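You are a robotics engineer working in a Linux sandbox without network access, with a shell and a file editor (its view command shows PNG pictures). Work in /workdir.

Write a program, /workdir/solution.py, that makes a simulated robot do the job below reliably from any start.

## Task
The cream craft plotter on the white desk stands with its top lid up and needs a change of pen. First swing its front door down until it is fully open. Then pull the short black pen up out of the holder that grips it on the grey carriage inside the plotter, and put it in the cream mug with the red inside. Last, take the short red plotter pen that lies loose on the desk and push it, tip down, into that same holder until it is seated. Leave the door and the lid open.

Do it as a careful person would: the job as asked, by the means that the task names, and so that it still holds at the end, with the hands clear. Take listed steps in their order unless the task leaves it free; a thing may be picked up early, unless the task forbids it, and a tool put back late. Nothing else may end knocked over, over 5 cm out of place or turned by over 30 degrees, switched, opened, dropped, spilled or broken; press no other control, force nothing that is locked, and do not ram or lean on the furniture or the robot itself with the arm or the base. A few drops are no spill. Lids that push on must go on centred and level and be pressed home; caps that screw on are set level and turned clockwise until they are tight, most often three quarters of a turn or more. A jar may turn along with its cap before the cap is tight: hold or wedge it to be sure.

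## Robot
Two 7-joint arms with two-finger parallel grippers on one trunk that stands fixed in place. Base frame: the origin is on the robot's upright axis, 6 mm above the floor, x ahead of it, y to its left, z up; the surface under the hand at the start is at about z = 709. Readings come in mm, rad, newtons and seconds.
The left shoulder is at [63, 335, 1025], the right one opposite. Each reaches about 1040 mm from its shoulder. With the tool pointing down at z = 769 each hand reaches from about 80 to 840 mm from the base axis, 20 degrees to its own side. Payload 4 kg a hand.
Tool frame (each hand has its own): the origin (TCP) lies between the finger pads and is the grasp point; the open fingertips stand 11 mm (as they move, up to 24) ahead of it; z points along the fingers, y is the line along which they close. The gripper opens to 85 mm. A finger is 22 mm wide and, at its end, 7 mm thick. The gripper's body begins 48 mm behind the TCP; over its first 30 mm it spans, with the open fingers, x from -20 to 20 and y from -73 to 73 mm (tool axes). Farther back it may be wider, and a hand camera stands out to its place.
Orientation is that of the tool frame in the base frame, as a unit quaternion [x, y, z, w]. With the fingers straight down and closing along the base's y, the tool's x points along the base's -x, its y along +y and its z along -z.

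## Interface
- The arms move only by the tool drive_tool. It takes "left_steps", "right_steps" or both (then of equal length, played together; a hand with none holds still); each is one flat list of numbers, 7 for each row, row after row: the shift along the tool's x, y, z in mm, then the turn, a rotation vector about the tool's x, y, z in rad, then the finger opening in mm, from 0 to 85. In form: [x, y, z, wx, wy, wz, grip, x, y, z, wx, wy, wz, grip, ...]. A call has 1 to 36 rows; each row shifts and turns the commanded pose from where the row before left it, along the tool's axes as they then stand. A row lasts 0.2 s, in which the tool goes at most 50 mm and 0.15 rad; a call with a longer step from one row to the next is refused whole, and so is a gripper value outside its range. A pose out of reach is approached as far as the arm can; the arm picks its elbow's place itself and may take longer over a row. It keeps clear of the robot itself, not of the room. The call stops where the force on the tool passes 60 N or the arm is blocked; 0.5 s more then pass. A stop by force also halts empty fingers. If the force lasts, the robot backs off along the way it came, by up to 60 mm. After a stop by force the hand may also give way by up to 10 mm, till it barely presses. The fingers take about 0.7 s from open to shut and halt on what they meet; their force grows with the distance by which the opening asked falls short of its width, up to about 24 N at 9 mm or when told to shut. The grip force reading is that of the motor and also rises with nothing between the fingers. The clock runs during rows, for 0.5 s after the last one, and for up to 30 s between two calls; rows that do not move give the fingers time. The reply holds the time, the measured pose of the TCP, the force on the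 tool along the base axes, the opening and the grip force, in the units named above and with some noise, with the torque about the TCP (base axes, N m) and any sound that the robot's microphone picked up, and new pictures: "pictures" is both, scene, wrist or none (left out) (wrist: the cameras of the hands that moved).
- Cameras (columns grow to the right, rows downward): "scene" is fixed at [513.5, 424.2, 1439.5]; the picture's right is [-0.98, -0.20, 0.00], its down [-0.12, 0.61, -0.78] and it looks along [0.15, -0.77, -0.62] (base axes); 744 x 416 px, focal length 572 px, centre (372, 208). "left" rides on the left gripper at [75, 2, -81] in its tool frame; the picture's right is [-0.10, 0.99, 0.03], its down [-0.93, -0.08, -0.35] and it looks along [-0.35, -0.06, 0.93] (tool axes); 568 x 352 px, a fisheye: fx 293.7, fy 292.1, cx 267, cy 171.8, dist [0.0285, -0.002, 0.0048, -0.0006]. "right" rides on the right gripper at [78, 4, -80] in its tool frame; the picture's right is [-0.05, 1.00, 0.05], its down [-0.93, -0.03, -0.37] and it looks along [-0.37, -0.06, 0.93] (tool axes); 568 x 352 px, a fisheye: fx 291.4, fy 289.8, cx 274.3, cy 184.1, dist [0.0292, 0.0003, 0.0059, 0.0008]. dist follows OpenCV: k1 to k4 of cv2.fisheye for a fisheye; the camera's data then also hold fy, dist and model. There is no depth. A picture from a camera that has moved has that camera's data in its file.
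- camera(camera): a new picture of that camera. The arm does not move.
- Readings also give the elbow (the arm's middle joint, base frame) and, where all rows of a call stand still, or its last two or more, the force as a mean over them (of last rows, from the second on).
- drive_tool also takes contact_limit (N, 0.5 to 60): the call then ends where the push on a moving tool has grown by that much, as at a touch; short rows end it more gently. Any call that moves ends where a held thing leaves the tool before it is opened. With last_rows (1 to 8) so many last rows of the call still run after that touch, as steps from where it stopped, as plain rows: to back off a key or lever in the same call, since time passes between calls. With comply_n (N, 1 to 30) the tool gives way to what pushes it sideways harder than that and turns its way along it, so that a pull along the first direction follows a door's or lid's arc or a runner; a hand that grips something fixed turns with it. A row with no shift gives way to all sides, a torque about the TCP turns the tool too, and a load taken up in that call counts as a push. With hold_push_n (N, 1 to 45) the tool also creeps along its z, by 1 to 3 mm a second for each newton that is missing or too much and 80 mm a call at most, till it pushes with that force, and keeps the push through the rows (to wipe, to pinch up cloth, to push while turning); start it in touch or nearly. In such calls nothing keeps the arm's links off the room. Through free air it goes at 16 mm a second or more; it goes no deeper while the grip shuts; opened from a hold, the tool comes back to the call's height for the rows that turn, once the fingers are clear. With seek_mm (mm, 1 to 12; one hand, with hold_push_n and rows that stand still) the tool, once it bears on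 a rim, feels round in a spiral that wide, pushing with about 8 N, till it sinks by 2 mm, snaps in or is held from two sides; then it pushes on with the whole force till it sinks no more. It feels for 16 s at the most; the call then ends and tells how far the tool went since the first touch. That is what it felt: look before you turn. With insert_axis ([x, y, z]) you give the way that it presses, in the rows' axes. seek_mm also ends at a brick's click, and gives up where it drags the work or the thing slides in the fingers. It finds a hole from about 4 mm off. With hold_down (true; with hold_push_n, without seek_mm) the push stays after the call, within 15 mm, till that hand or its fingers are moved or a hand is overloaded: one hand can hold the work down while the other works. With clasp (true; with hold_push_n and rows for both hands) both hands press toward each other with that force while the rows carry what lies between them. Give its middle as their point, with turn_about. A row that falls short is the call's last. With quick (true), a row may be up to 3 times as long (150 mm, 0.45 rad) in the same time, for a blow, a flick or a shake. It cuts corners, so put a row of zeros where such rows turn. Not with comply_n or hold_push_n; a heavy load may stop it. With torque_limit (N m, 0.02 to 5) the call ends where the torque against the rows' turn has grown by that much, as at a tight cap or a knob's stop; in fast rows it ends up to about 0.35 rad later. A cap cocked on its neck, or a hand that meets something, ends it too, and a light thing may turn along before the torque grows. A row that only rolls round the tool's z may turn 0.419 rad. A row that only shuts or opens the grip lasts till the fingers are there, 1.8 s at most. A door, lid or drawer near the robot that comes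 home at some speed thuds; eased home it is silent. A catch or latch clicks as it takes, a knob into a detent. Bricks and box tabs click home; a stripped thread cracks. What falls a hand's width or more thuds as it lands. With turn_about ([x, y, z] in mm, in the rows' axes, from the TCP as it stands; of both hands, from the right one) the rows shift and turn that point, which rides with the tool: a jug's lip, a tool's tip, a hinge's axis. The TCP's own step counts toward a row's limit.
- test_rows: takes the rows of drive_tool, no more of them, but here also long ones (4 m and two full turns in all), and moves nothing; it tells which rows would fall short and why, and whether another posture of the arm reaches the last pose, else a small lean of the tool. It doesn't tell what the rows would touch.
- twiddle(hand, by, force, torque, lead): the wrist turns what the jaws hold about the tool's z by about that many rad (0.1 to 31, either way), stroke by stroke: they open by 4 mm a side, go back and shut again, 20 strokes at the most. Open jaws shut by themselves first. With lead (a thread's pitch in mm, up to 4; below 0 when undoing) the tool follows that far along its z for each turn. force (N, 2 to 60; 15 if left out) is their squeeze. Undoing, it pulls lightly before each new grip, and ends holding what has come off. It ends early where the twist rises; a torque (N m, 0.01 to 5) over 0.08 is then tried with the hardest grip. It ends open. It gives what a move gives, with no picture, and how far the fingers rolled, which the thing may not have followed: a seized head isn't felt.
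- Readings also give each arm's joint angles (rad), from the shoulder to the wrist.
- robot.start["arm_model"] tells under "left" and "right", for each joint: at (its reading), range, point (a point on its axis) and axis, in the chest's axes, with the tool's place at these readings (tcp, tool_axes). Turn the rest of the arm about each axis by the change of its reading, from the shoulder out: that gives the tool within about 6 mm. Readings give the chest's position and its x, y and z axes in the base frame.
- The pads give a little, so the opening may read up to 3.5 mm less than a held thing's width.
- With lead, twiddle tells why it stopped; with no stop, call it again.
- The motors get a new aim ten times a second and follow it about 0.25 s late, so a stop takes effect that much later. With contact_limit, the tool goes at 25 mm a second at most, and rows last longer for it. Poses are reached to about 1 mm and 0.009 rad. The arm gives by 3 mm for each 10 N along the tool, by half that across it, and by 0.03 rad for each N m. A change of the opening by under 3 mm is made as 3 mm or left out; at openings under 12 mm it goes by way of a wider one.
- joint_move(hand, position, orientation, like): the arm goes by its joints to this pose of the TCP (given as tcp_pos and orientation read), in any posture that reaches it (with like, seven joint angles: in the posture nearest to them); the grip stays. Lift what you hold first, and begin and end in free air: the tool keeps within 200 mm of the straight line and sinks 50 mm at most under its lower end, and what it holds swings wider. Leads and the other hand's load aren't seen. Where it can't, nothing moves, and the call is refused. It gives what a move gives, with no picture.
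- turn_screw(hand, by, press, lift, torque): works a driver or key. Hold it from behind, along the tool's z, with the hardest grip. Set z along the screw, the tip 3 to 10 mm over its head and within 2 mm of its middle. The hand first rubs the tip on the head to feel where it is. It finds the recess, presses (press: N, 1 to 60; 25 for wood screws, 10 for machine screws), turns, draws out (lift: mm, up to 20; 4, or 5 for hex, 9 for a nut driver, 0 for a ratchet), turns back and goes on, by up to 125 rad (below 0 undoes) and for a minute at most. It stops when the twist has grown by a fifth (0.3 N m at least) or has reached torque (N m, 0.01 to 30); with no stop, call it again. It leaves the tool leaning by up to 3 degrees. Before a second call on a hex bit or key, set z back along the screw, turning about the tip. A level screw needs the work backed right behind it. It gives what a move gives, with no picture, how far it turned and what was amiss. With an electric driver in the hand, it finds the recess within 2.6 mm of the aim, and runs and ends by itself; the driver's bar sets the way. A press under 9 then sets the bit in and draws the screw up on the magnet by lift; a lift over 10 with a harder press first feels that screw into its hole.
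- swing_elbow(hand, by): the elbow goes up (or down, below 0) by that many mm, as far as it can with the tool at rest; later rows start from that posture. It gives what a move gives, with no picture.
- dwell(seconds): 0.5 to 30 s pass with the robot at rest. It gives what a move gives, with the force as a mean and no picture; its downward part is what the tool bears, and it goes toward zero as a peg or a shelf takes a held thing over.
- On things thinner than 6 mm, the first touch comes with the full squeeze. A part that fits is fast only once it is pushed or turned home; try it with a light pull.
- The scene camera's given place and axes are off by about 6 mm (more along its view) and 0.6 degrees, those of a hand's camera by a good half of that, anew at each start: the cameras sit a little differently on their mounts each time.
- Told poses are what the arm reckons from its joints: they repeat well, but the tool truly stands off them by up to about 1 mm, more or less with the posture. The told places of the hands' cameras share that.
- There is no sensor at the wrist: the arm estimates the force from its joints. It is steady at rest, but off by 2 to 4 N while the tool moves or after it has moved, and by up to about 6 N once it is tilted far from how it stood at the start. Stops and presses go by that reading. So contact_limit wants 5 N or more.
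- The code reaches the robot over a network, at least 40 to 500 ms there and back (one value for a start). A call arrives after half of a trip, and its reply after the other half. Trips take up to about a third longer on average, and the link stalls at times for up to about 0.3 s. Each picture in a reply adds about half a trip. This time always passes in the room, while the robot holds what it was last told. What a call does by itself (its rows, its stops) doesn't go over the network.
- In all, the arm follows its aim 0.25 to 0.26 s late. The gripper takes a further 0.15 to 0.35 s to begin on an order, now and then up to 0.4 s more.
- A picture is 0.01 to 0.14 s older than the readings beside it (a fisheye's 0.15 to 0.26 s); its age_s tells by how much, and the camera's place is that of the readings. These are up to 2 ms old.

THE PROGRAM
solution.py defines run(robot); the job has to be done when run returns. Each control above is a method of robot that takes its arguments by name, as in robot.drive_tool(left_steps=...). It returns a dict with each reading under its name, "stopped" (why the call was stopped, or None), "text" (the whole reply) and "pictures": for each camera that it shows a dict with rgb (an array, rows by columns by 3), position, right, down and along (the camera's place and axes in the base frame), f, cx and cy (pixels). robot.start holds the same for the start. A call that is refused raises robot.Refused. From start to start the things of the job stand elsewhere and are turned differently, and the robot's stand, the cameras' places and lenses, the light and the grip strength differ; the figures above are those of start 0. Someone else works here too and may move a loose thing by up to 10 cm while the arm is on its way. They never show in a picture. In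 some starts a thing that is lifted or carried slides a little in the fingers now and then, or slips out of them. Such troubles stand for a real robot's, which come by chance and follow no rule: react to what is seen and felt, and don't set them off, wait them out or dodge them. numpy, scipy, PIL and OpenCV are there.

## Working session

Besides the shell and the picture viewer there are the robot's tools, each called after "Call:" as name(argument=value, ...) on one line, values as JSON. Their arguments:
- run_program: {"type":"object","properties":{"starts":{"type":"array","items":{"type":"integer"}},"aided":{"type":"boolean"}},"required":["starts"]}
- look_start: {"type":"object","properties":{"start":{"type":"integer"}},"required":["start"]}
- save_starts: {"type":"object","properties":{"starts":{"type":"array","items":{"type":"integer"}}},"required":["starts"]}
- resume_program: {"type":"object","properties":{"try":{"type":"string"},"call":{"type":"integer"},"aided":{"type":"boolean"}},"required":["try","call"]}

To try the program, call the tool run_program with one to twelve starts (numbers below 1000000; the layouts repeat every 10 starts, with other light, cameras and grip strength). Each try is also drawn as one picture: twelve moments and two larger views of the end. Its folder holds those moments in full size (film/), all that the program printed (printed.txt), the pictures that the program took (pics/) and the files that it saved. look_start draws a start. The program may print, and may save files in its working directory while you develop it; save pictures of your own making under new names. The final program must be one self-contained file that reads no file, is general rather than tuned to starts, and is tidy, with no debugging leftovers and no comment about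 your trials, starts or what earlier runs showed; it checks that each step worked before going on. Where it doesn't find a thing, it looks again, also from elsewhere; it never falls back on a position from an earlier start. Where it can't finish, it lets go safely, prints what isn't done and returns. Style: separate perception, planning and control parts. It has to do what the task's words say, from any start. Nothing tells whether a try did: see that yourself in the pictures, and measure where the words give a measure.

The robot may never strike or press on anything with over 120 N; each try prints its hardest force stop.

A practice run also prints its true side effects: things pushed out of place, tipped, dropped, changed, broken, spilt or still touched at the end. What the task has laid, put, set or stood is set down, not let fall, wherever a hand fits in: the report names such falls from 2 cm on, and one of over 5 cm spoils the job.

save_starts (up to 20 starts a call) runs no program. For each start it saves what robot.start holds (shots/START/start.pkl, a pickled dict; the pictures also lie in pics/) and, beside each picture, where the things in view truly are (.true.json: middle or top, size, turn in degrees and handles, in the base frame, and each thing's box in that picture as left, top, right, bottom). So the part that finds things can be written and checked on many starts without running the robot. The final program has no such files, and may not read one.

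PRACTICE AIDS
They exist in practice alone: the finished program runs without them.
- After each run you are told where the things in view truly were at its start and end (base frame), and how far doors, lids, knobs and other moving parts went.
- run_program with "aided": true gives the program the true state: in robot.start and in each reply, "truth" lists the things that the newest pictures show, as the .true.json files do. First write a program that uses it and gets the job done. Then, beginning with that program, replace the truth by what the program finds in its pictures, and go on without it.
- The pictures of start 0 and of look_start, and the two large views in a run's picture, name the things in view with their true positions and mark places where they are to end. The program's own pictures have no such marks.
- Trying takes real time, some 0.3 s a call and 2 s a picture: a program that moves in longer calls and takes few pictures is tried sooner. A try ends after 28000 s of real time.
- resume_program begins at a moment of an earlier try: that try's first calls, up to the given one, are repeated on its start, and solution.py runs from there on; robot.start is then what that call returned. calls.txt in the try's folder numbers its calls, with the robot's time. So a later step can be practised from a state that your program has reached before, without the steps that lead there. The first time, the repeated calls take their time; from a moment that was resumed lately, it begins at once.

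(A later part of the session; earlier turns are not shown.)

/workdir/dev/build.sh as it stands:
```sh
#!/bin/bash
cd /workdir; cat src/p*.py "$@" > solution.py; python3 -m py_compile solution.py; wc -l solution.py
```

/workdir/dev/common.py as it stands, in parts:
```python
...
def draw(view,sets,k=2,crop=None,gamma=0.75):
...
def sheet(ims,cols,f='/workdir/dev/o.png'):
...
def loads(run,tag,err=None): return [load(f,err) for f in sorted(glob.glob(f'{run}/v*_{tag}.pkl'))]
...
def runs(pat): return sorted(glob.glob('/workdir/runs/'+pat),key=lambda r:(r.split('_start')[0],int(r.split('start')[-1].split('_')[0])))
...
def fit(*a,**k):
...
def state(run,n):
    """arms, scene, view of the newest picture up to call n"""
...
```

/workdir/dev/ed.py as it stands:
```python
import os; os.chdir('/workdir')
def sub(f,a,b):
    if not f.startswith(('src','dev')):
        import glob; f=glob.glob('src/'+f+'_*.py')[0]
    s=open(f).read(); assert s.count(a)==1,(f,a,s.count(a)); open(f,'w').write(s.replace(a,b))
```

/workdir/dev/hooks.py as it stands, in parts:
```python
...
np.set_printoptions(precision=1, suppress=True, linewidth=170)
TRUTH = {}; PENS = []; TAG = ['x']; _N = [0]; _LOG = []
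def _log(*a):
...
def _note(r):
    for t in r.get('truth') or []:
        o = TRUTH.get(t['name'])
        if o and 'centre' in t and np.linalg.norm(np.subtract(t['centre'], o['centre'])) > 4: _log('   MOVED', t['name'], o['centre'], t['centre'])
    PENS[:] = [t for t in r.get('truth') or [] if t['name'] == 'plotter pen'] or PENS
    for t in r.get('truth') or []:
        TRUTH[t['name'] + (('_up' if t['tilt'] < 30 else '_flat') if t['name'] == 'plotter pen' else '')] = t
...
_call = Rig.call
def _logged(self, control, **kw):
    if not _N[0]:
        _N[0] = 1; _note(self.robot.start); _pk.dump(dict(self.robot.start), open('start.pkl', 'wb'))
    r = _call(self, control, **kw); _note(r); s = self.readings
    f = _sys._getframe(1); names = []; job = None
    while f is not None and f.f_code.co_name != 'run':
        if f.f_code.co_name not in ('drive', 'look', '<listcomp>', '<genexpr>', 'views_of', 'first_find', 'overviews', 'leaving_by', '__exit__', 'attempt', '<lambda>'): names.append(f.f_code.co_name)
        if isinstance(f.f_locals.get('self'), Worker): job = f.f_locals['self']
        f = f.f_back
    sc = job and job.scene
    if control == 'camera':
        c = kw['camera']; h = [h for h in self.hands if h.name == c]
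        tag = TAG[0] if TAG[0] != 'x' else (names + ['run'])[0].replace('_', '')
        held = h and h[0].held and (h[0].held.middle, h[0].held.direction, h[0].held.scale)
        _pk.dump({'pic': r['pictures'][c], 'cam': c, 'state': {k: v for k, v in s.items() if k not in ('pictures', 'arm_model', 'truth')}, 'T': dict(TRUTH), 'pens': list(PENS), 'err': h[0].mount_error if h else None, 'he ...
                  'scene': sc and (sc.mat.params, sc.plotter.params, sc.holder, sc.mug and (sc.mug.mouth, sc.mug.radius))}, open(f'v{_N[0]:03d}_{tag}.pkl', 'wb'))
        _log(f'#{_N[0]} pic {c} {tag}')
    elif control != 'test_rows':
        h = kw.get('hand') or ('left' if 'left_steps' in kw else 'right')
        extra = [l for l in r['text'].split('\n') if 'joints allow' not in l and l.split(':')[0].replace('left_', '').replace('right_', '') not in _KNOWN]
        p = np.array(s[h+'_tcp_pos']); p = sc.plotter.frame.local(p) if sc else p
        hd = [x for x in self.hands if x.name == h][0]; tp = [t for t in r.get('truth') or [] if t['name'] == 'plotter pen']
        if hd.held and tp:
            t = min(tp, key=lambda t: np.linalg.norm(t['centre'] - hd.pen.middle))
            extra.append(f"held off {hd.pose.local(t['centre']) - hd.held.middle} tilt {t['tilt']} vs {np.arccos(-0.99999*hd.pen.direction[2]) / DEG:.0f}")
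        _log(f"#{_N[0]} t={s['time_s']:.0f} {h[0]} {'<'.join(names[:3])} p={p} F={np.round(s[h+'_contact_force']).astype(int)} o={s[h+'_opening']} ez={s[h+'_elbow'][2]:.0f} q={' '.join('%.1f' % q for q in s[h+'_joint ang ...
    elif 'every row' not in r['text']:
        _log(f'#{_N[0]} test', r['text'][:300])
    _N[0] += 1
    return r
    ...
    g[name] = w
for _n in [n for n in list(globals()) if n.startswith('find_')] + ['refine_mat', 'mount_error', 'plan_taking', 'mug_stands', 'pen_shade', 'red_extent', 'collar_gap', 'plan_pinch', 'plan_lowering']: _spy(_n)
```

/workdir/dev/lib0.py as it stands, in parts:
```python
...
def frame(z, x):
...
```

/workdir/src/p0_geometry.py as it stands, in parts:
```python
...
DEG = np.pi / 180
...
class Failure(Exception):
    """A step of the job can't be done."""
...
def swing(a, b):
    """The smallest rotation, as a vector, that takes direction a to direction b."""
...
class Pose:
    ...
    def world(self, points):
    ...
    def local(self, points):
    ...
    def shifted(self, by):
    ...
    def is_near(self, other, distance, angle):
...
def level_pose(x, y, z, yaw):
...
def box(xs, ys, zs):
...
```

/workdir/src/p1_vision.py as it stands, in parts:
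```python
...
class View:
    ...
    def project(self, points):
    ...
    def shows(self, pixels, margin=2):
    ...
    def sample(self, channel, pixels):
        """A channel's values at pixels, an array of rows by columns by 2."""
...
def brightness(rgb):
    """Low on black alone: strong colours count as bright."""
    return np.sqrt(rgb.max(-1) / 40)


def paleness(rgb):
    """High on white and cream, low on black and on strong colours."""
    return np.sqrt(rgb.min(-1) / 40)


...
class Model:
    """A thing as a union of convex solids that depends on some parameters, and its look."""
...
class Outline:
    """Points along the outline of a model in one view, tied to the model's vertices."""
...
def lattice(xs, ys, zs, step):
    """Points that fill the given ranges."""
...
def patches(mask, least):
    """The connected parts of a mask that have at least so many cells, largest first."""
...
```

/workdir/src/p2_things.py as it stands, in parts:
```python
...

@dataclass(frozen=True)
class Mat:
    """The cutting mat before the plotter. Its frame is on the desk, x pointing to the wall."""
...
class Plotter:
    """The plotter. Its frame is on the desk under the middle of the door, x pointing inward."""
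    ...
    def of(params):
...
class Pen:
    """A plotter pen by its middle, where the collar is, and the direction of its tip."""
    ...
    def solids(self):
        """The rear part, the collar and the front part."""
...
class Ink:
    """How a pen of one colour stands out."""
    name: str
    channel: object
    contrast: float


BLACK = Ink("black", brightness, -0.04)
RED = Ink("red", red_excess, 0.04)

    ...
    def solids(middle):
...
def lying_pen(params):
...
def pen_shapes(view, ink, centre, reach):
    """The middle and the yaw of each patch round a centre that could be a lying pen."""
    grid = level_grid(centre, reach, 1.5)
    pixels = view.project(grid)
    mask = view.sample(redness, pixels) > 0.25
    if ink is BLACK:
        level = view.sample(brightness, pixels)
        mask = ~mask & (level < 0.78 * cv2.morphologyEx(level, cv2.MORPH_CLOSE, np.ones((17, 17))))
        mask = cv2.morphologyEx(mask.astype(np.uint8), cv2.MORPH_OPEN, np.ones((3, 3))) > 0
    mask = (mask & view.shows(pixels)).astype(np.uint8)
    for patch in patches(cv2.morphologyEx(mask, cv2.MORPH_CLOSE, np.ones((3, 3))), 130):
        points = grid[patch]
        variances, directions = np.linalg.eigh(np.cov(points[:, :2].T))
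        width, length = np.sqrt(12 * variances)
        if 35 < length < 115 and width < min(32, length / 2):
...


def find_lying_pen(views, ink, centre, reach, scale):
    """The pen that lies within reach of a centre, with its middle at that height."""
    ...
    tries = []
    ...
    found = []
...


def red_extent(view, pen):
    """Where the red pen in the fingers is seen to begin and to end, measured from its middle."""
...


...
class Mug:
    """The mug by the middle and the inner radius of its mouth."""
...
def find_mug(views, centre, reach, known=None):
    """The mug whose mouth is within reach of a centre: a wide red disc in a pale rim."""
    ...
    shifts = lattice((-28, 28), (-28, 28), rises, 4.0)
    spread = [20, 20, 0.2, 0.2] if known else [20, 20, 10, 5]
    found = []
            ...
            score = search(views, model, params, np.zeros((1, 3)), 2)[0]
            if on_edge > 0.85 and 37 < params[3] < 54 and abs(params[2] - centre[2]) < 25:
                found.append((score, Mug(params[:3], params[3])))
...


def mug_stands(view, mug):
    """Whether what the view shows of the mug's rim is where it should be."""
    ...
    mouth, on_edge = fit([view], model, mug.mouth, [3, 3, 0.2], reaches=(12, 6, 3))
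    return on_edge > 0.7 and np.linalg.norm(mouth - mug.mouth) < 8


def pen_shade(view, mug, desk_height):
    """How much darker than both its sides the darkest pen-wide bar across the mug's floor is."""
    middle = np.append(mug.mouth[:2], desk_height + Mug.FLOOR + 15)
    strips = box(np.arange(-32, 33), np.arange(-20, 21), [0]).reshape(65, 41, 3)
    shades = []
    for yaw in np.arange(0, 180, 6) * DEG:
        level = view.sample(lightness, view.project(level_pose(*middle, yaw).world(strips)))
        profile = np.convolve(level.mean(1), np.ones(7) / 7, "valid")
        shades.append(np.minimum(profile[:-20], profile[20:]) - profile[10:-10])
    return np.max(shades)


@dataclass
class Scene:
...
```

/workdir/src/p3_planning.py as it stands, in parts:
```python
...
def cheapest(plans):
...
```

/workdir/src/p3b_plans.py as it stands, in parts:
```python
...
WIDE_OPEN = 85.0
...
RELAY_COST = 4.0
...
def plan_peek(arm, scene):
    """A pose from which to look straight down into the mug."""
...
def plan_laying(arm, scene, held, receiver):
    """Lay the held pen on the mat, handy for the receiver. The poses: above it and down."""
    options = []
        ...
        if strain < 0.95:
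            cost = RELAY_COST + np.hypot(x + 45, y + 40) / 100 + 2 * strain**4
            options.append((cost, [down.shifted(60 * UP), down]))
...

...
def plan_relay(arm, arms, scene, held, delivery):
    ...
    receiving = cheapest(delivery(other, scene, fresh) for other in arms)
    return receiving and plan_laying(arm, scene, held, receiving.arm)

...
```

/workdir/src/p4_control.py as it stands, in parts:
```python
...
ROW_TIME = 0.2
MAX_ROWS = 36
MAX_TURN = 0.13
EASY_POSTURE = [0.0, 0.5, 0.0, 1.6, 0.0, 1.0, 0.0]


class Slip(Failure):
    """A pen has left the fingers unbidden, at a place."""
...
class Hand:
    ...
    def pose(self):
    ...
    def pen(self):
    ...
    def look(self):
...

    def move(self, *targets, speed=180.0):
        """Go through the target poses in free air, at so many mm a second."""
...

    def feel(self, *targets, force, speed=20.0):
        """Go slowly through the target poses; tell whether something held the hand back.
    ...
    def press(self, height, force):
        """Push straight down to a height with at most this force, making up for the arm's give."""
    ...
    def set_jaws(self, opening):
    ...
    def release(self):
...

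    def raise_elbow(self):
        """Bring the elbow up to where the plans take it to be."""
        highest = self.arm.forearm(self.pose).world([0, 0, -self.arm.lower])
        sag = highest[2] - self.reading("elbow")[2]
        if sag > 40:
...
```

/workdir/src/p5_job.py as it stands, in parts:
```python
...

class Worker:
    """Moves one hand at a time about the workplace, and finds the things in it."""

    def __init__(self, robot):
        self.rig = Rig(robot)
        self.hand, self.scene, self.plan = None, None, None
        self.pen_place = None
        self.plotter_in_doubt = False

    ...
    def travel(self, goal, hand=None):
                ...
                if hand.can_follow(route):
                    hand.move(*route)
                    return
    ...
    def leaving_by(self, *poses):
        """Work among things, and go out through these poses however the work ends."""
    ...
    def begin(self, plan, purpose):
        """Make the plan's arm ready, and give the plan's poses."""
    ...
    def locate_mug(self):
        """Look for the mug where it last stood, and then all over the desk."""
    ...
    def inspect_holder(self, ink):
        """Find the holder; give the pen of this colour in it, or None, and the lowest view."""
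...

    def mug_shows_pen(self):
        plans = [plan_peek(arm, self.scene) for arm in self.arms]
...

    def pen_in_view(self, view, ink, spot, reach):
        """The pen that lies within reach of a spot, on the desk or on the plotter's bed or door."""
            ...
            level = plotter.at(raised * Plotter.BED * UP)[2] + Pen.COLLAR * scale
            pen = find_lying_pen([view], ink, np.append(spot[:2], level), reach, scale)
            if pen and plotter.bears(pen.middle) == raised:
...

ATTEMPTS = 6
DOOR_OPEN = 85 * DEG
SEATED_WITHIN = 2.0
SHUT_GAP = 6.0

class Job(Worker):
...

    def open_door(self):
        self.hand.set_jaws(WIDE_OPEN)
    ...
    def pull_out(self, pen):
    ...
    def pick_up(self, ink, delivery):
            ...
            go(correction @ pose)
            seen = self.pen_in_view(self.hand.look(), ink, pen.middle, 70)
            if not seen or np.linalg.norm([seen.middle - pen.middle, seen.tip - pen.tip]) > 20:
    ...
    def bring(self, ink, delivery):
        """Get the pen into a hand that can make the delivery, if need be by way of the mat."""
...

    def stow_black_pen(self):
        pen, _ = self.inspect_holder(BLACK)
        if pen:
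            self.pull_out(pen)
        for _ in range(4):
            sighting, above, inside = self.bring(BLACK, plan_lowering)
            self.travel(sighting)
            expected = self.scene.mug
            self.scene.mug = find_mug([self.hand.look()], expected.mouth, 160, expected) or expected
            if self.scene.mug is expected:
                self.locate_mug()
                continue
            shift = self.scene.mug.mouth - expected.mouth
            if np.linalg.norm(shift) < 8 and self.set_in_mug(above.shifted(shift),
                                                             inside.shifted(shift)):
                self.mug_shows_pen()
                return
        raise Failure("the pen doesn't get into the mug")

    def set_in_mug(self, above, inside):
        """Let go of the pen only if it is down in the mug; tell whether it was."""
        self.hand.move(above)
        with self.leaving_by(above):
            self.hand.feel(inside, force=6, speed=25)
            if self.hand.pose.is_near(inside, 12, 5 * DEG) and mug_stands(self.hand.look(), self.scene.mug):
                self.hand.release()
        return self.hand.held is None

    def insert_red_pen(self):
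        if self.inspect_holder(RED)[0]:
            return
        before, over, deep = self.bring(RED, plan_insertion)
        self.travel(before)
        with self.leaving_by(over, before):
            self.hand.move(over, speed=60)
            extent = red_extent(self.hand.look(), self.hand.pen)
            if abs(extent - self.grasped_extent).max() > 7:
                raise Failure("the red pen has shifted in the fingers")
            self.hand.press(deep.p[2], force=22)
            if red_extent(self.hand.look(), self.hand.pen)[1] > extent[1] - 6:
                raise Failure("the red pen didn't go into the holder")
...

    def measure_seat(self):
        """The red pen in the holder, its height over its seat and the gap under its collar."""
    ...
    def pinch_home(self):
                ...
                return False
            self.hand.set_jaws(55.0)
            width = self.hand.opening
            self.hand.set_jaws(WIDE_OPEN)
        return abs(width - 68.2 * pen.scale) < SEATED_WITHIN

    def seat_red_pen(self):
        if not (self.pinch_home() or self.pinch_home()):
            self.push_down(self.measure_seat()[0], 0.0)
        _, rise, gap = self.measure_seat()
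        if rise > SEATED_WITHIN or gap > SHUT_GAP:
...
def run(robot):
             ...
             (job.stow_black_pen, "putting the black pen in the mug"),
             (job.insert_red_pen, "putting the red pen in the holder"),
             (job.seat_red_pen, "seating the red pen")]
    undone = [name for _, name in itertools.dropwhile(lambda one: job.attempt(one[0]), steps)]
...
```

View /workdir/dev/o.png

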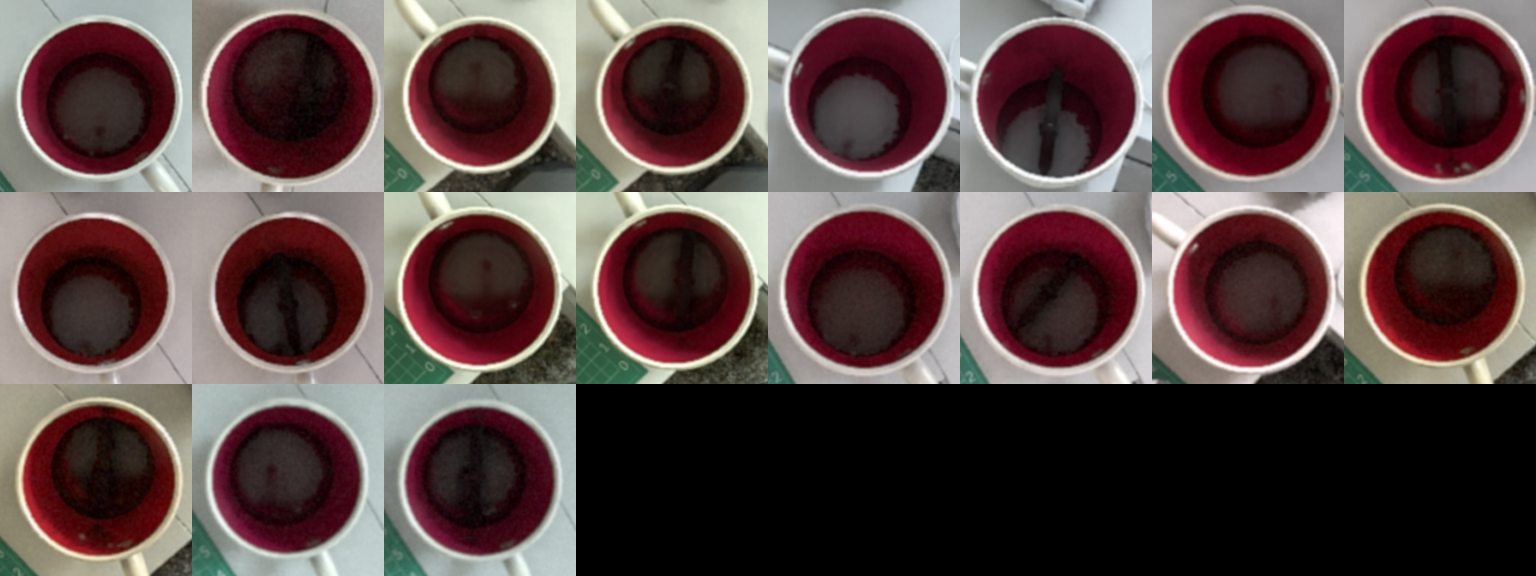

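```bash
cd /workdir && cat > /tmp/a.py <<'E'
exec(open('/workdir/dev/common.py').read())
def shade(view, mug, desk_height, h, w, l, ch=lightness):
    middle = np.append(mug.mouth[:2], desk_height + Mug.FLOOR + h)
    strips = box(np.arange(-w, w+1), np.arange(-l, l+1), [0]).reshape(2*w+1, 2*l+1, 3)
    shades = []
    for yaw in np.arange(0, 180, 6) * DEG:
        level = view.sample(ch, view.project(level_pose(*middle, yaw).world(strips)))
        profile = np.convolve(level.mean(1), np.ones(7) / 7, "valid")
        shades.append(np.minimum(profile[:-20], profile[20:]) - profile[10:-10])
    return np.max(shades)
A=[loads(r,'mugshowspen') for r in runs('022*')]
for a in [(15,32,20),(5,32,20),(5,27,20),(5,27,15),(5,30,15),(5,30,28),(0,30,24),(5,24,20)]:
    o=[[shade(v,Mug(*v.d['scene'][3]),v.d['scene'][0][2],*a) for v in V] for V in A]
    print(a,np.sort([x[0] for x in o])[-3:]*10,np.sort([x[1] for x in o if len(x)>1])[:3]*10)
E
python3 /tmp/a.py
```

```text
(15, 32, 20) [0.57 0.67 0.78] [0.9  1.2  1.46]
(5, 32, 20) [0.6  0.69 0.81] [0.98 1.18 1.38]
(5, 27, 20) [0.6  0.69 0.81] [0.43 1.18 1.38]
(5, 27, 15) [0.62 0.9  0.96] [0.28 0.99 1.3 ]
(5, 30, 15) [0.62 0.9  0.96] [0.86 0.99 1.3 ]
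(5, 30, 28) [0.35 0.49 0.68] [0.85 1.17 1.52]
(0, 30, 24) [0.48 0.6  0.76] [0.78 1.25 1.46]
(5, 24, 20) [0.6  0.69 0.81] [0.24 1.18 1.38]
```

```bash
cd /workdir && cat > /tmp/a.py <<'E'
exec(open('/workdir/dev/common.py').read())
def shade(view, mug, desk_height, h, w, l, q, ch=lightness):
    middle = np.append(mug.mouth[:2], desk_height + Mug.FLOOR + h)
    strips = box(np.arange(-w, w+1), np.arange(-l, l+1), [0]).reshape(2*w+1, 2*l+1, 3)
    shades = []
    for yaw in np.arange(0, 180, 6) * DEG:
        level = cv2.blur(view.sample(ch, view.project(level_pose(*middle, yaw).world(strips))),(9,7))
        if q<0: shades.append(np.percentile((level[:-20]+ level[20:])/2 - level[10:-10],-q,axis=1))
        else: shades.append(np.percentile(np.minimum(level[:-20], level[20:]) - level[10:-10],q,axis=1))
    return np.max(shades)
A=[loads(r,'mugshowspen') for r in runs('022*')]
for a in [(8,32,28,50),(8,32,28,25),(8,32,28,10),(8,32,24,25),(8,32,24,10),(8,32,32,30),(8,32,28,-25),(8,32,28,-10)]:
  for ch in (lightness,brightness):
    o=[[shade(v,Mug(*v.d['scene'][3]),v.d['scene'][0][2],*a,ch) for v in V] for V in A]
    print(a,ch.__name__,np.sort([x[0] for x in o])[-3:]*10,np.sort([x[1] for x in o if len(x)>1])[:3]*10)
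E
python3 /tmp/a.py
```

```text
(8, 32, 28, 50) lightness [0.26 0.55 0.74] [0.46 1.05 1.21]
(8, 32, 28, 50) brightness [0.67 0.83 0.83] [0.93 1.18 1.24]
(8, 32, 28, 25) lightness [-0.07 -0.    0.  ] [0.24 0.33 0.4 ]
(8, 32, 28, 25) brightness [-0.01  0.    0.18] [0.59 0.68 0.75]
(8, 32, 28, 10) lightness [-0.19 -0.18 -0.06] [-0.01  0.09  0.21]
(8, 32, 28, 10) brightness [-0.19 -0.16 -0.14] [0.09 0.36 0.45]
(8, 32, 24, 25) lightness [0.11 0.12 0.15] [0.23 0.49 0.61]
(8, 32, 24, 25) brightness [0.15 0.41 0.51] [0.62 0.71 0.84]
(8, 32, 24, 10) lightness [-0.06  0.01  0.03] [-0.01  0.26  0.29]
(8, 32, 24, 10) brightness [-0.05  0.03  0.18] [0.05 0.41 0.46]
(8, 32, 32, 30) lightness [-0.13 -0.05  0.03] [0.23 0.37 0.58]
(8, 32, 32, 30) brightness [-0.02  0.1   0.31] [0.61 0.65 0.92]
(8, 32, 28, -25) lightness [0.65 0.8  0.89] [0.44 0.77 1.07]
(8, 32, 28, -25) brightness [0.38 0.51 0.74] [0.82 0.99 1.06]
(8, 32, 28, -10) lightness [0.38 0.39 0.58] [0.31 0.32 0.49]
(8, 32, 28, -10) brightness [0.12 0.24 0.36] [0.63 0.65 0.69]
```

```bash
cd /workdir && for r in runs/022_start3[0-9] runs/021*; do echo $r $(grep -o "red_extent \[[^]]*\]" $r/log.txt | sed 's/red_extent//' | tail -3); done; cat > /tmp/e.py <<'E'
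exec(open('/workdir/dev/ed.py').read())
sub('p1','''def paleness(rgb):''','''def vividness(rgb):
    """Low on black alone, and high on a colour even where it lies in deep shadow."""
    return np.sqrt((rgb.max(-1) + 1.5 * np.ptp(rgb, axis=-1)) / 40)


def paleness(rgb):''')
sub('p1','''    """Low on black alone: strong colours count as bright."""''','''    """Like lightness, but strong colours count as bright."""''')
sub('p2','BLACK = Ink("black", brightness, -0.04)','BLACK = Ink("black", vividness, -0.04)')
sub('p2','level = view.sample(brightness, pixels)','level = view.sample(ink.channel, pixels)')
sub('p2','''def find_lying_pen(''','''def has_ends(view, pen, ink):
    """Whether the pen's colour stops at both its ends, unlike that of a long slit or cord."""
    along = np.array([-49, -30, -20, -10, 10, 20, 49]) * pen.scale
    level = view.sample(ink.channel, view.project(pen.middle + [np.outer(along, pen.direction)]))[0]
    return np.min((np.median(level[1:-1]) - level[[0, -1]]) / ink.contrast) > 2


def find_lying_pen(''')
s=open('src/p2_things.py').read()
a=s.index('def find_lying_pen('); b=s.index('@dataclass(frozen=True)\nclass Mug')
s=s[:a]+'''def find_lying_pen(view, ink, centre, reach, scale):
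    """The pen that lies within reach of a centre, with its middle at that height."""
    model = Model(lambda params: lying_pen(params).solids(), ink.channel, ink.contrast, spacing=2)
    shifts = lattice((-20, 20), (-20, 20), (0, 0), 1.5)
    tries = []
    for (middle, yaw), flip in itertools.product(pen_shapes(view, ink, centre, reach), (0, np.pi)):
        params = np.array([*middle, yaw + flip, Pen.LYING_DIP, scale])
        scores = search([view], replace(model, spacing=5), params, shifts, 2)
        params[:3] += shifts[scores.argmax()]
        tries.append((scores.max(), params))
    found = []
    for _, guess in sorted(tries, key=lambda one: -one[0])[:6]:
        params, on_edge = fit([view], model, guess, [10, 10, 0.3, 0.3, 0.01, 0.03], (6, 4, 2, 2))
        score = search([view], model, params, np.zeros((1, 3)), 1.5)[0]
        if on_edge > 0.75 and score > 0.35 and has_ends(view, lying_pen(params), ink):
            found.append((on_edge + score, lying_pen(params)))
    return max(found, key=lambda one: one[0])[1] if found else None


def red_extent(view, pen):
    """Where the red pen in the fingers is seen to begin and to end, measured from its middle."""
    along, across = np.meshgrid(np.arange(-70, 60, 0.25), np.arange(-4, 5))
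    pixels = view.project(pen.middle + along[..., None] * pen.direction
                          + across[..., None] * view.tool.R[:, 1])
    red = np.any((view.sample(redness, pixels) > 0.2) & view.shows(pixels), axis=0, keepdims=True)
    runs = patches(cv2.morphologyEx(red.astype(np.uint8), cv2.MORPH_CLOSE, np.ones((1, 41))), 40)
    return along[:1][runs[0]][[0, -1]] if runs else np.zeros(2)


'''+s[b:]
a=s.index('def pen_shade('); b=s.index('@dataclass\nclass Scene')
s=s[:a]+'''def pen_shade(view, mug, desk_height):
    """How much darker than both its sides the darkest pen-wide bar across the mug's floor is."""
    middle = np.append(mug.mouth[:2], desk_height + Mug.FLOOR + Pen.COLLAR)
    strips = box(np.arange(-32, 33), np.arange(-28, 29), [0]).reshape(65, 57, 3)
    shades = []
    for yaw in np.arange(0, 180, 6) * DEG:
        pixels = view.project(level_pose(*middle, yaw).world(strips))
        level = cv2.blur(view.sample(brightness, pixels), (9, 7))
        shades.append(np.percentile(np.minimum(level[:-20], level[20:]) - level[10:-10], 25, 1))
    return np.max(shades)


'''+s[b:]
open('src/p2_things.py','w').write(s)
sub('p2','spread = [20, 20, 0.2, 0.2] if known else [20, 20, 10, 5]','spread, least = ([20, 20, 0.5, 0.5], 0.65) if known else ([20, 20, 10, 5], 0.8)')
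sub('p2','if on_edge > 0.85 and 37 <','if on_edge > least and 37 <')
sub('p2','return on_edge > 0.7 and np.linalg.norm(mouth','return on_edge > 0.6 and np.linalg.norm(mouth')
sub('p5','find_lying_pen([view], ink','find_lying_pen(view, ink')
sub('p3b','''    return receiving and plan_laying(arm, scene, held, receiving.arm)''','''    laying = receiving and plan_laying(arm, scene, held, receiving.arm)
    return laying and replace(laying, cost=RELAY_COST + laying.cost + receiving.cost)''')
sub('p3b','cost = RELAY_COST + np.hypot(','cost = np.hypot(')
E
python3 /tmp/e.py; cat > dev/t_lying.py <<'E'
exec(open('/workdir/dev/common.py').read())
_s=search; SC=[]
def search(*a):
    r=_s(*a)
    if len(a[3])==1: SC.append((FITS[-1][1],r[0],a[2]))
    return r
for r in sum([runs(p) for p in sys.argv[1:]],[]):
    o={'red':[],'black':[]}
    for v in loads(r,'locatepen')+loads(r,'pickup')+loads(r,'mugshowspen')+loads(r,'locatemug')[:2]:
        if v.d['held']: continue
        P=Plotter.of(v.d['scene'][1]); z=P.frame.p[2]+8.3; c=v.pose.p+v.pose.R[:,2]*(z-v.pose.p[2])/v.pose.R[2,2]
        for ink in (RED,BLACK):
            if ink is RED and 'mug' in v.file: continue
            SC.clear(); p=find_lying_pen(v,ink,c,100 if 'pickup' in v.file else 260,P.scale[1])
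            if p:
                q=min(SC,key=lambda s:np.linalg.norm(s[2][:3]-p.middle))
                d=min(np.linalg.norm(t['centre']-p.middle) for t in v.d['pens'])
                o[ink.name].append('%s%.2f/%.2f'%('' if d<5 else 'FALSE#'+v.file.split('/')[-1][1:4]+str(P.frame.local(p.middle)[:2].astype(int)),*q[:2]))
            elif ink is RED: o['red'].append('-')
    print(r[-7:],' '.join(o['red'][:7]),'| black',' '.join(o['black']))
E
python3 dev/t_lying.py '022*' '021*'
```

```text
runs/022_start30 [-44.5 39. ] [-44.8 39.5] [-45.8 20.5]
runs/022_start31 [-42. 38.5] [-42.5 38.5] [-43.2 21.2]
runs/022_start32 [-44.2 59.8] [-45. 59.8] [-45. 59.8]
runs/022_start33 [-44.8 34.5] [-46. 37.5] [-46. 14.]
runs/022_start34 [-44.2 59.8] [-44.5 59.8] [-44.8 22.5]
runs/022_start35 [-43.2 41.8] [-44. 43.8] [-44.8 23.5]
runs/022_start36 [-42.8 39.8] [-43.2 41.5] [-44. 24.5]
runs/022_start37 [0. 0.] [0. 0.] [0. 0.]
runs/022_start38 [-42.8 39.2] [-44. 38.] [-44.2 23.5]
runs/022_start39 [-44.8 42. ] [-45.5 41. ] [-46. 22.]
runs/021_start12 [-44.8 41.5] [-45.8 42.5] [-45.8 25.8]
runs/021_start4 [-44.8 59.8] [-44.8 59.8] [-45. 23.]
runs/021_start5 [-44.5 59.8] [-46. 59.8] [-46. 21.5]
runs/021_start6 [-43.2 42. ] [-44.2 42.2] [-45. 25.8]
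start30 1.00/0.98 0.99/0.96 1.00/0.95 | black FALSE#109[-381 -267]0.84/0.72 FALSE#033[  -1 -312]0.79/0.77 FALSE#095[ -21 -511]0.77/0.76 FALSE#027[-388 -206]0.79/0.59 FALSE#030[  -1 -311]0.78/0.74
start31 1.00/0.98 1.00/0.98 0.99/0.97 | black FALSE#030[ -27 -508]0.80/0.82
start32 0.99/0.98 1.00/1.00 1.00/0.99 1.00/0.98 1.00/0.99 0.98/0.98 0.97/0.97 | black FALSE#155[-307 -679]0.79/0.82 FALSE#124[-244 -297]0.86/0.59
start33 0.99/0.99 0.99/0.97 1.00/0.95 | black FALSE#025[-345 -210]0.79/0.62
start34 0.98/0.97 1.00/0.98 1.00/0.96 | black FALSE#031[  58 -367]0.78/0.61 FALSE#081[  62 -386]0.86/0.82
start35 0.99/0.99 0.99/0.99 1.00/0.99 1.00/0.99 0.98/0.99 0.99/0.98 | black FALSE#103[-544 -522]0.83/0.88 FALSE#029[ -71 -529]0.77/0.68 FALSE#032[ -13 -515]0.82/0.84
start36 1.00/0.98 0.98/1.00 1.00/0.99 1.00/0.98 1.00/0.99 0.99/0.99 | black FALSE#106[-200 -275]0.88/0.65 FALSE#031[  -2 -309]0.76/0.75
start37 - - - - - - - | black 1.00/0.98 1.00/0.99 0.99/0.99 0.94/0.96 0.99/0.95 0.93/0.92 0.91/0.90 0.94/0.92 0.97/0.98 1.00/0.93 1.00/0.99 0.99/0.97 0.98/0.97 0.96/0.92 1.00/0.98 0.88/0.87 0.89/0.74 0.98/0.94 0.90/0.89 FALSE#031[  2 -75]0.76/0.75 FALSE#024[ -11 -315]0.78/0.70 FALSE#027[ -91 -553]0.79/0.87
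start38 1.00/0.98 1.00/0.97 1.00/0.96 | black 
start39 1.00/0.98 1.00/0.97 0.99/0.97 | black FALSE#029[  -3 -320]0.79/0.75
_start4 0.98/0.99 0.99/0.98 1.00/0.96 | black 
_start5 1.00/0.97 0.99/0.99 1.00/0.99 1.00/0.99 0.99/1.00 1.00/0.99 | black FALSE#130[-375  -23]0.79/0.69 FALSE#029[-353 -297]1.00/1.00 FALSE#032[ -13 -514]0.81/0.77
_start6 0.99/1.00 1.00/0.99 1.00/1.00 1.00/1.00 1.00/0.99 1.00/0.97 | black FALSE#104[-294 -658]0.81/0.90
start12 0.98/0.99 1.00/1.00 0.99/0.98 0.99/0.98 1.00/0.97 0.98/0.95 | black FALSE#105[-301 -673]0.76/0.85
```

```bash
cd /workdir && cat > /tmp/a.py <<'E'
exec(open('/workdir/dev/common.py').read())
ims=[]
for r,n in (('021_start5',29),('022_start35',103),('021_start6',104),('022_start34',81)):
    _,S,v=state(r,n); P=S.plotter; z=P.frame.p[2]+8.3; c=v.pose.p+v.pose.R[:,2]*(z-v.pose.p[2])/v.pose.R[2,2]
    p=find_lying_pen(v,BLACK,c,260,P.scale[1])
    o=Outline(v,Model(lambda _:p.solids(),vividness,-.04),0); print(o.share_in_sight)
    ims.append(draw(v,[o.points],k=2,crop=(p.middle,180,150)))
sheet(ims,4)
E
python3 /tmp/a.py; grep -n share_in_sight src/*
```

```text
0.30434782608695654
1.0
0.6857142857142857
0.6363636363636364
src/p1_vision.py:155:        self.share_in_sight = seen.sum() / max(len(seen), 1)
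```

View /workdir/dev/o.png

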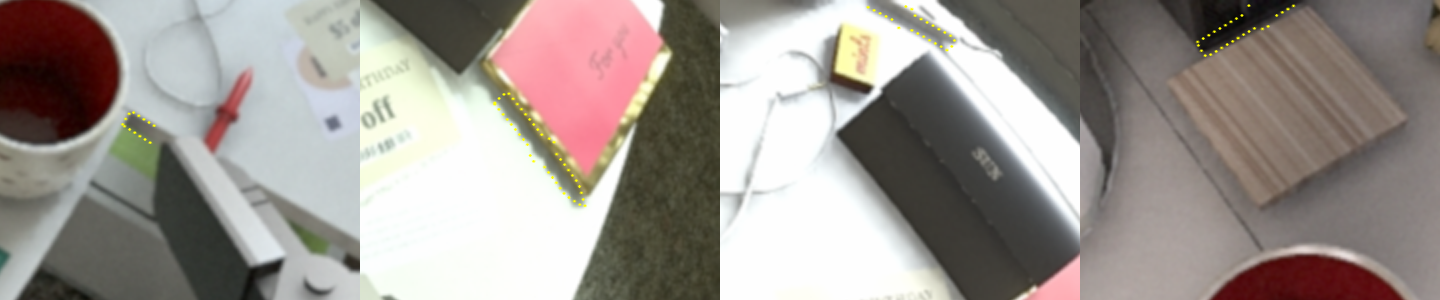

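```bash
cd /workdir && cat > /tmp/e.py <<'E'
exec(open('/workdir/dev/ed.py').read())
sub('p2','''    """How a pen of one colour stands out."""
    name: str
    channel: object
    contrast: float
''','''    """How a pen of one colour stands out, and how well it must match to be told from clutter."""
    name: str
    channel: object
    contrast: float
    least_match: float
''')
sub('p2','Ink("black", vividness, -0.04)','Ink("black", vividness, -0.04, 0.87)')
sub('p2','Ink("red", red_excess, 0.04)','Ink("red", red_excess, 0.04, 0.6)')
sub('p2','''        score = search([view], model, params, np.zeros((1, 3)), 1.5)[0]
        if on_edge > 0.75 and score > 0.35 and has_ends(view, lying_pen(params), ink):
            found.append((on_edge + score, lying_pen(params)))''','''        score = search([view], model, params, np.zeros((1, 3)), 1.5)[0]
        match = (on_edge + score) / 2 * Outline(view, model, params).share_in_sight
        if on_edge > 0.75 and match > ink.least_match and has_ends(view, lying_pen(params), ink):
            found.append((match, lying_pen(params)))''')
sub('p5','''            seen = self.pen_in_view(self.hand.look(), ink, pen.middle, 70)''','''            seen = self.pen_in_view(self.hand.look(), replace(ink, least_match=0.4), pen.middle, 70)''')
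# elbow
sub('p4','''    def feel(self''','''    def cruise(self, *targets):
        """Go a long way. A hand that turns near level lets the elbow sink, so stop to raise it."""
        leg = [self.pose]
        path = self.arm.path([self.pose, *targets], CRUISING * ROW_TIME - 1, MAX_TURN - 0.01)
        for pose in path:
            leg.append(pose)
            turned = np.linalg.norm(swing(leg[0].R[:, 2], pose.R[:, 2]))
            if pose is path[-1] or (turned > 12 * DEG and pose.R[2, 2] > -np.sin(45 * DEG)):
                self.move(*leg[1:])
                self.raise_elbow(self.arm.shoulder[2] + 100)
                leg = [pose]

    def feel(self''')
sub('p4','speed=180.0):','speed=CRUISING):')
sub('p4','MAX_TURN = 0.13\n','MAX_TURN = 0.13\nCRUISING = 180.0\n')
sub('p4','''    def raise_elbow(self):
        """Bring the elbow up to where the plans take it to be."""''','''    def raise_elbow(self, enough=np.inf):
        """Bring the elbow up to where the plans take it to be, or to a height that is enough."""''')
sub('p4','sag = highest[2] - self','sag = min(highest[2], enough) - self')
sub('p5','hand.move(*route)','hand.cruise(*route)')
s=open('src/p5_job.py').read()
a=s.index('    def mug_shows_pen'); b=s.index('    def pen_in_view')
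s=s[:a]+'''    def follow_mug(self, view):
        """Keep up with where the mug stands; tell how far it has moved, or None if out of view."""
        expected = self.scene.mug
        seen = find_mug([view], expected.mouth, 160, expected)
        if seen is None:
            self.locate_mug()
            return None
        self.scene.mug = seen
        return seen.mouth - expected.mouth

    def look_into_mug(self):
        """Tell whether a pen shows in the mug, and give the view of it and its surroundings."""
        for _ in range(3):
            plans = [plan_peek(arm, self.scene) for arm in self.arms]
            peek, = self.begin(plans[0] if plans[0] and plans[0].cost < 2 else cheapest(plans),
                               "look into the mug")
            self.travel(peek)
            self.hand.set_jaws(WIDE_OPEN)
            view = self.hand.look()
            shift = self.follow_mug(view)
            if shift is not None and np.linalg.norm(shift) < 20:
                break
        return pen_shade(view, self.scene.mug, self.scene.mat.frame.p[2]) > PEN_SHADE, view

'''+s[b:]
a=s.index('    def stow_black_pen'); b=s.index('    def measure_seat')
s=s[:a]+'''    def stow_black_pen(self):
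        pen, _ = self.inspect_holder(BLACK)
        if pen:
            self.pull_out(pen)
        elif self.look_into_mug()[0]:
            return
        if not any(self.set_in_mug() for _ in range(4)):
            raise Failure("the pen doesn't get into the mug")
        shows, view = self.look_into_mug()
        stray = None if shows else self.pen_in_view(view, BLACK, self.scene.mug.mouth, 200)
        if stray:
            raise Slip(stray.middle)

    def set_in_mug(self):
        """Let go of the black pen only if it is down in the mug; tell whether it was."""
        sighting, *poses = self.bring(BLACK, plan_lowering)
        self.travel(sighting)
        shift = self.follow_mug(self.hand.look())
        if shift is None or np.linalg.norm(shift) > 8:
            return False
        above, inside = (pose.shifted(shift) for pose in poses)
        self.hand.move(above)
        with self.leaving_by(above):
            self.hand.feel(inside, force=6, speed=25)
            if (self.hand.pose.is_near(inside, 12, 5 * DEG)
                    and mug_stands(self.hand.look(), self.scene.mug)):
                self.hand.release()
        return self.hand.held is None

    def insert_red_pen(self):
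        """Let go of the red pen only if it has gone down far enough, with its tip out of sight."""
        before, over, deep = self.bring(RED, plan_insertion)
        self.travel(before)
        with self.leaving_by(over, before):
            self.hand.move(over, speed=60)
            extent = red_extent(self.hand.look(), self.hand.pen)
            if abs(extent - self.grasped_extent).max() > 7:
                raise Failure("the red pen has shifted in the fingers")
            self.hand.press(deep.p[2], force=22)
            rear, tip = red_extent(self.hand.look(), self.hand.pen)
            short = self.hand.pose.p[2] - deep.p[2] + extent[0] - rear
            if short > 12 or tip - rear > 2 * self.hand.held.half_length - 5:
                raise Failure("the red pen didn't go into the holder")
            self.hand.release()

'''+s[b:]
open('src/p5_job.py','w').write(s)
sub('p5','''    def seat_red_pen(self):
''','''    def seat_red_pen(self):
        if not self.inspect_holder(RED)[0]:
            self.insert_red_pen()
''')
sub('p5','''             (job.insert_red_pen, "putting the red pen in the holder"),
             (job.seat_red_pen, "seating the red pen")]''','''             (job.seat_red_pen, "seating the red pen in the holder")]''')
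sub('p5','ATTEMPTS = 6','ATTEMPTS = 8')
sub('p5','''

class Worker:''','''
PEN_SHADE = 0.035


class Worker:''')
sub('p5','''    def open_door(self):''','''    def __init__(self, robot):
        super().__init__(robot)
        self.grasped_extent = None

    def open_door(self):''')
sub('p5','abs(width - 68.2 * pen.scale)','abs(width - SEATED_WIDTH * pen.scale)')
sub('p5','SEATED_WITHIN = 2.0\n','SEATED_WIDTH = 68.2\nSEATED_WITHIN = 2.0\n')
sub('p5','self.hand.set_jaws(55.0)','self.hand.set_jaws(SEATED_WIDTH * pen.scale - 13)')
sub('dev/hooks.py',"'plan_pinch', 'plan_lowering']","'plan_pinch']")
sub('dev/hooks.py',"""        h = kw.get('hand') or ('left' if 'left_steps' in kw else 'right')""","""        h = kw.get('hand') or ('left' if 'left_steps' in kw else 'right' if 'right_steps' in kw else job.hand.name)""")
sub('dev/hooks.py',"""        o = TRUTH.get(t['name'])
""","""        o = TRUTH.get(t['name'])
        if t['name'] == 'plotter pen' and not _HELD[0] and all(np.linalg.norm(np.subtract(t['centre'], c)) > 12 for c in _SEEN): _log('   PEN AT', t['centre'], t['tilt'])
        if t['name'] == 'plotter pen': _SEEN.append(t['centre'])
""")
sub('dev/hooks.py',"TRUTH = {};","_HELD = [0]; _SEEN = []; TRUTH = {};")
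sub('dev/hooks.py',"    r = _call(self, control, **kw); _note","    _HELD[0] = any(h.held for h in self.hands)\n    r = _call(self, control, **kw); _note")
E
python3 /tmp/e.py; dev/build.sh dev/hooks.py
```

```text
1956 solution.py
```

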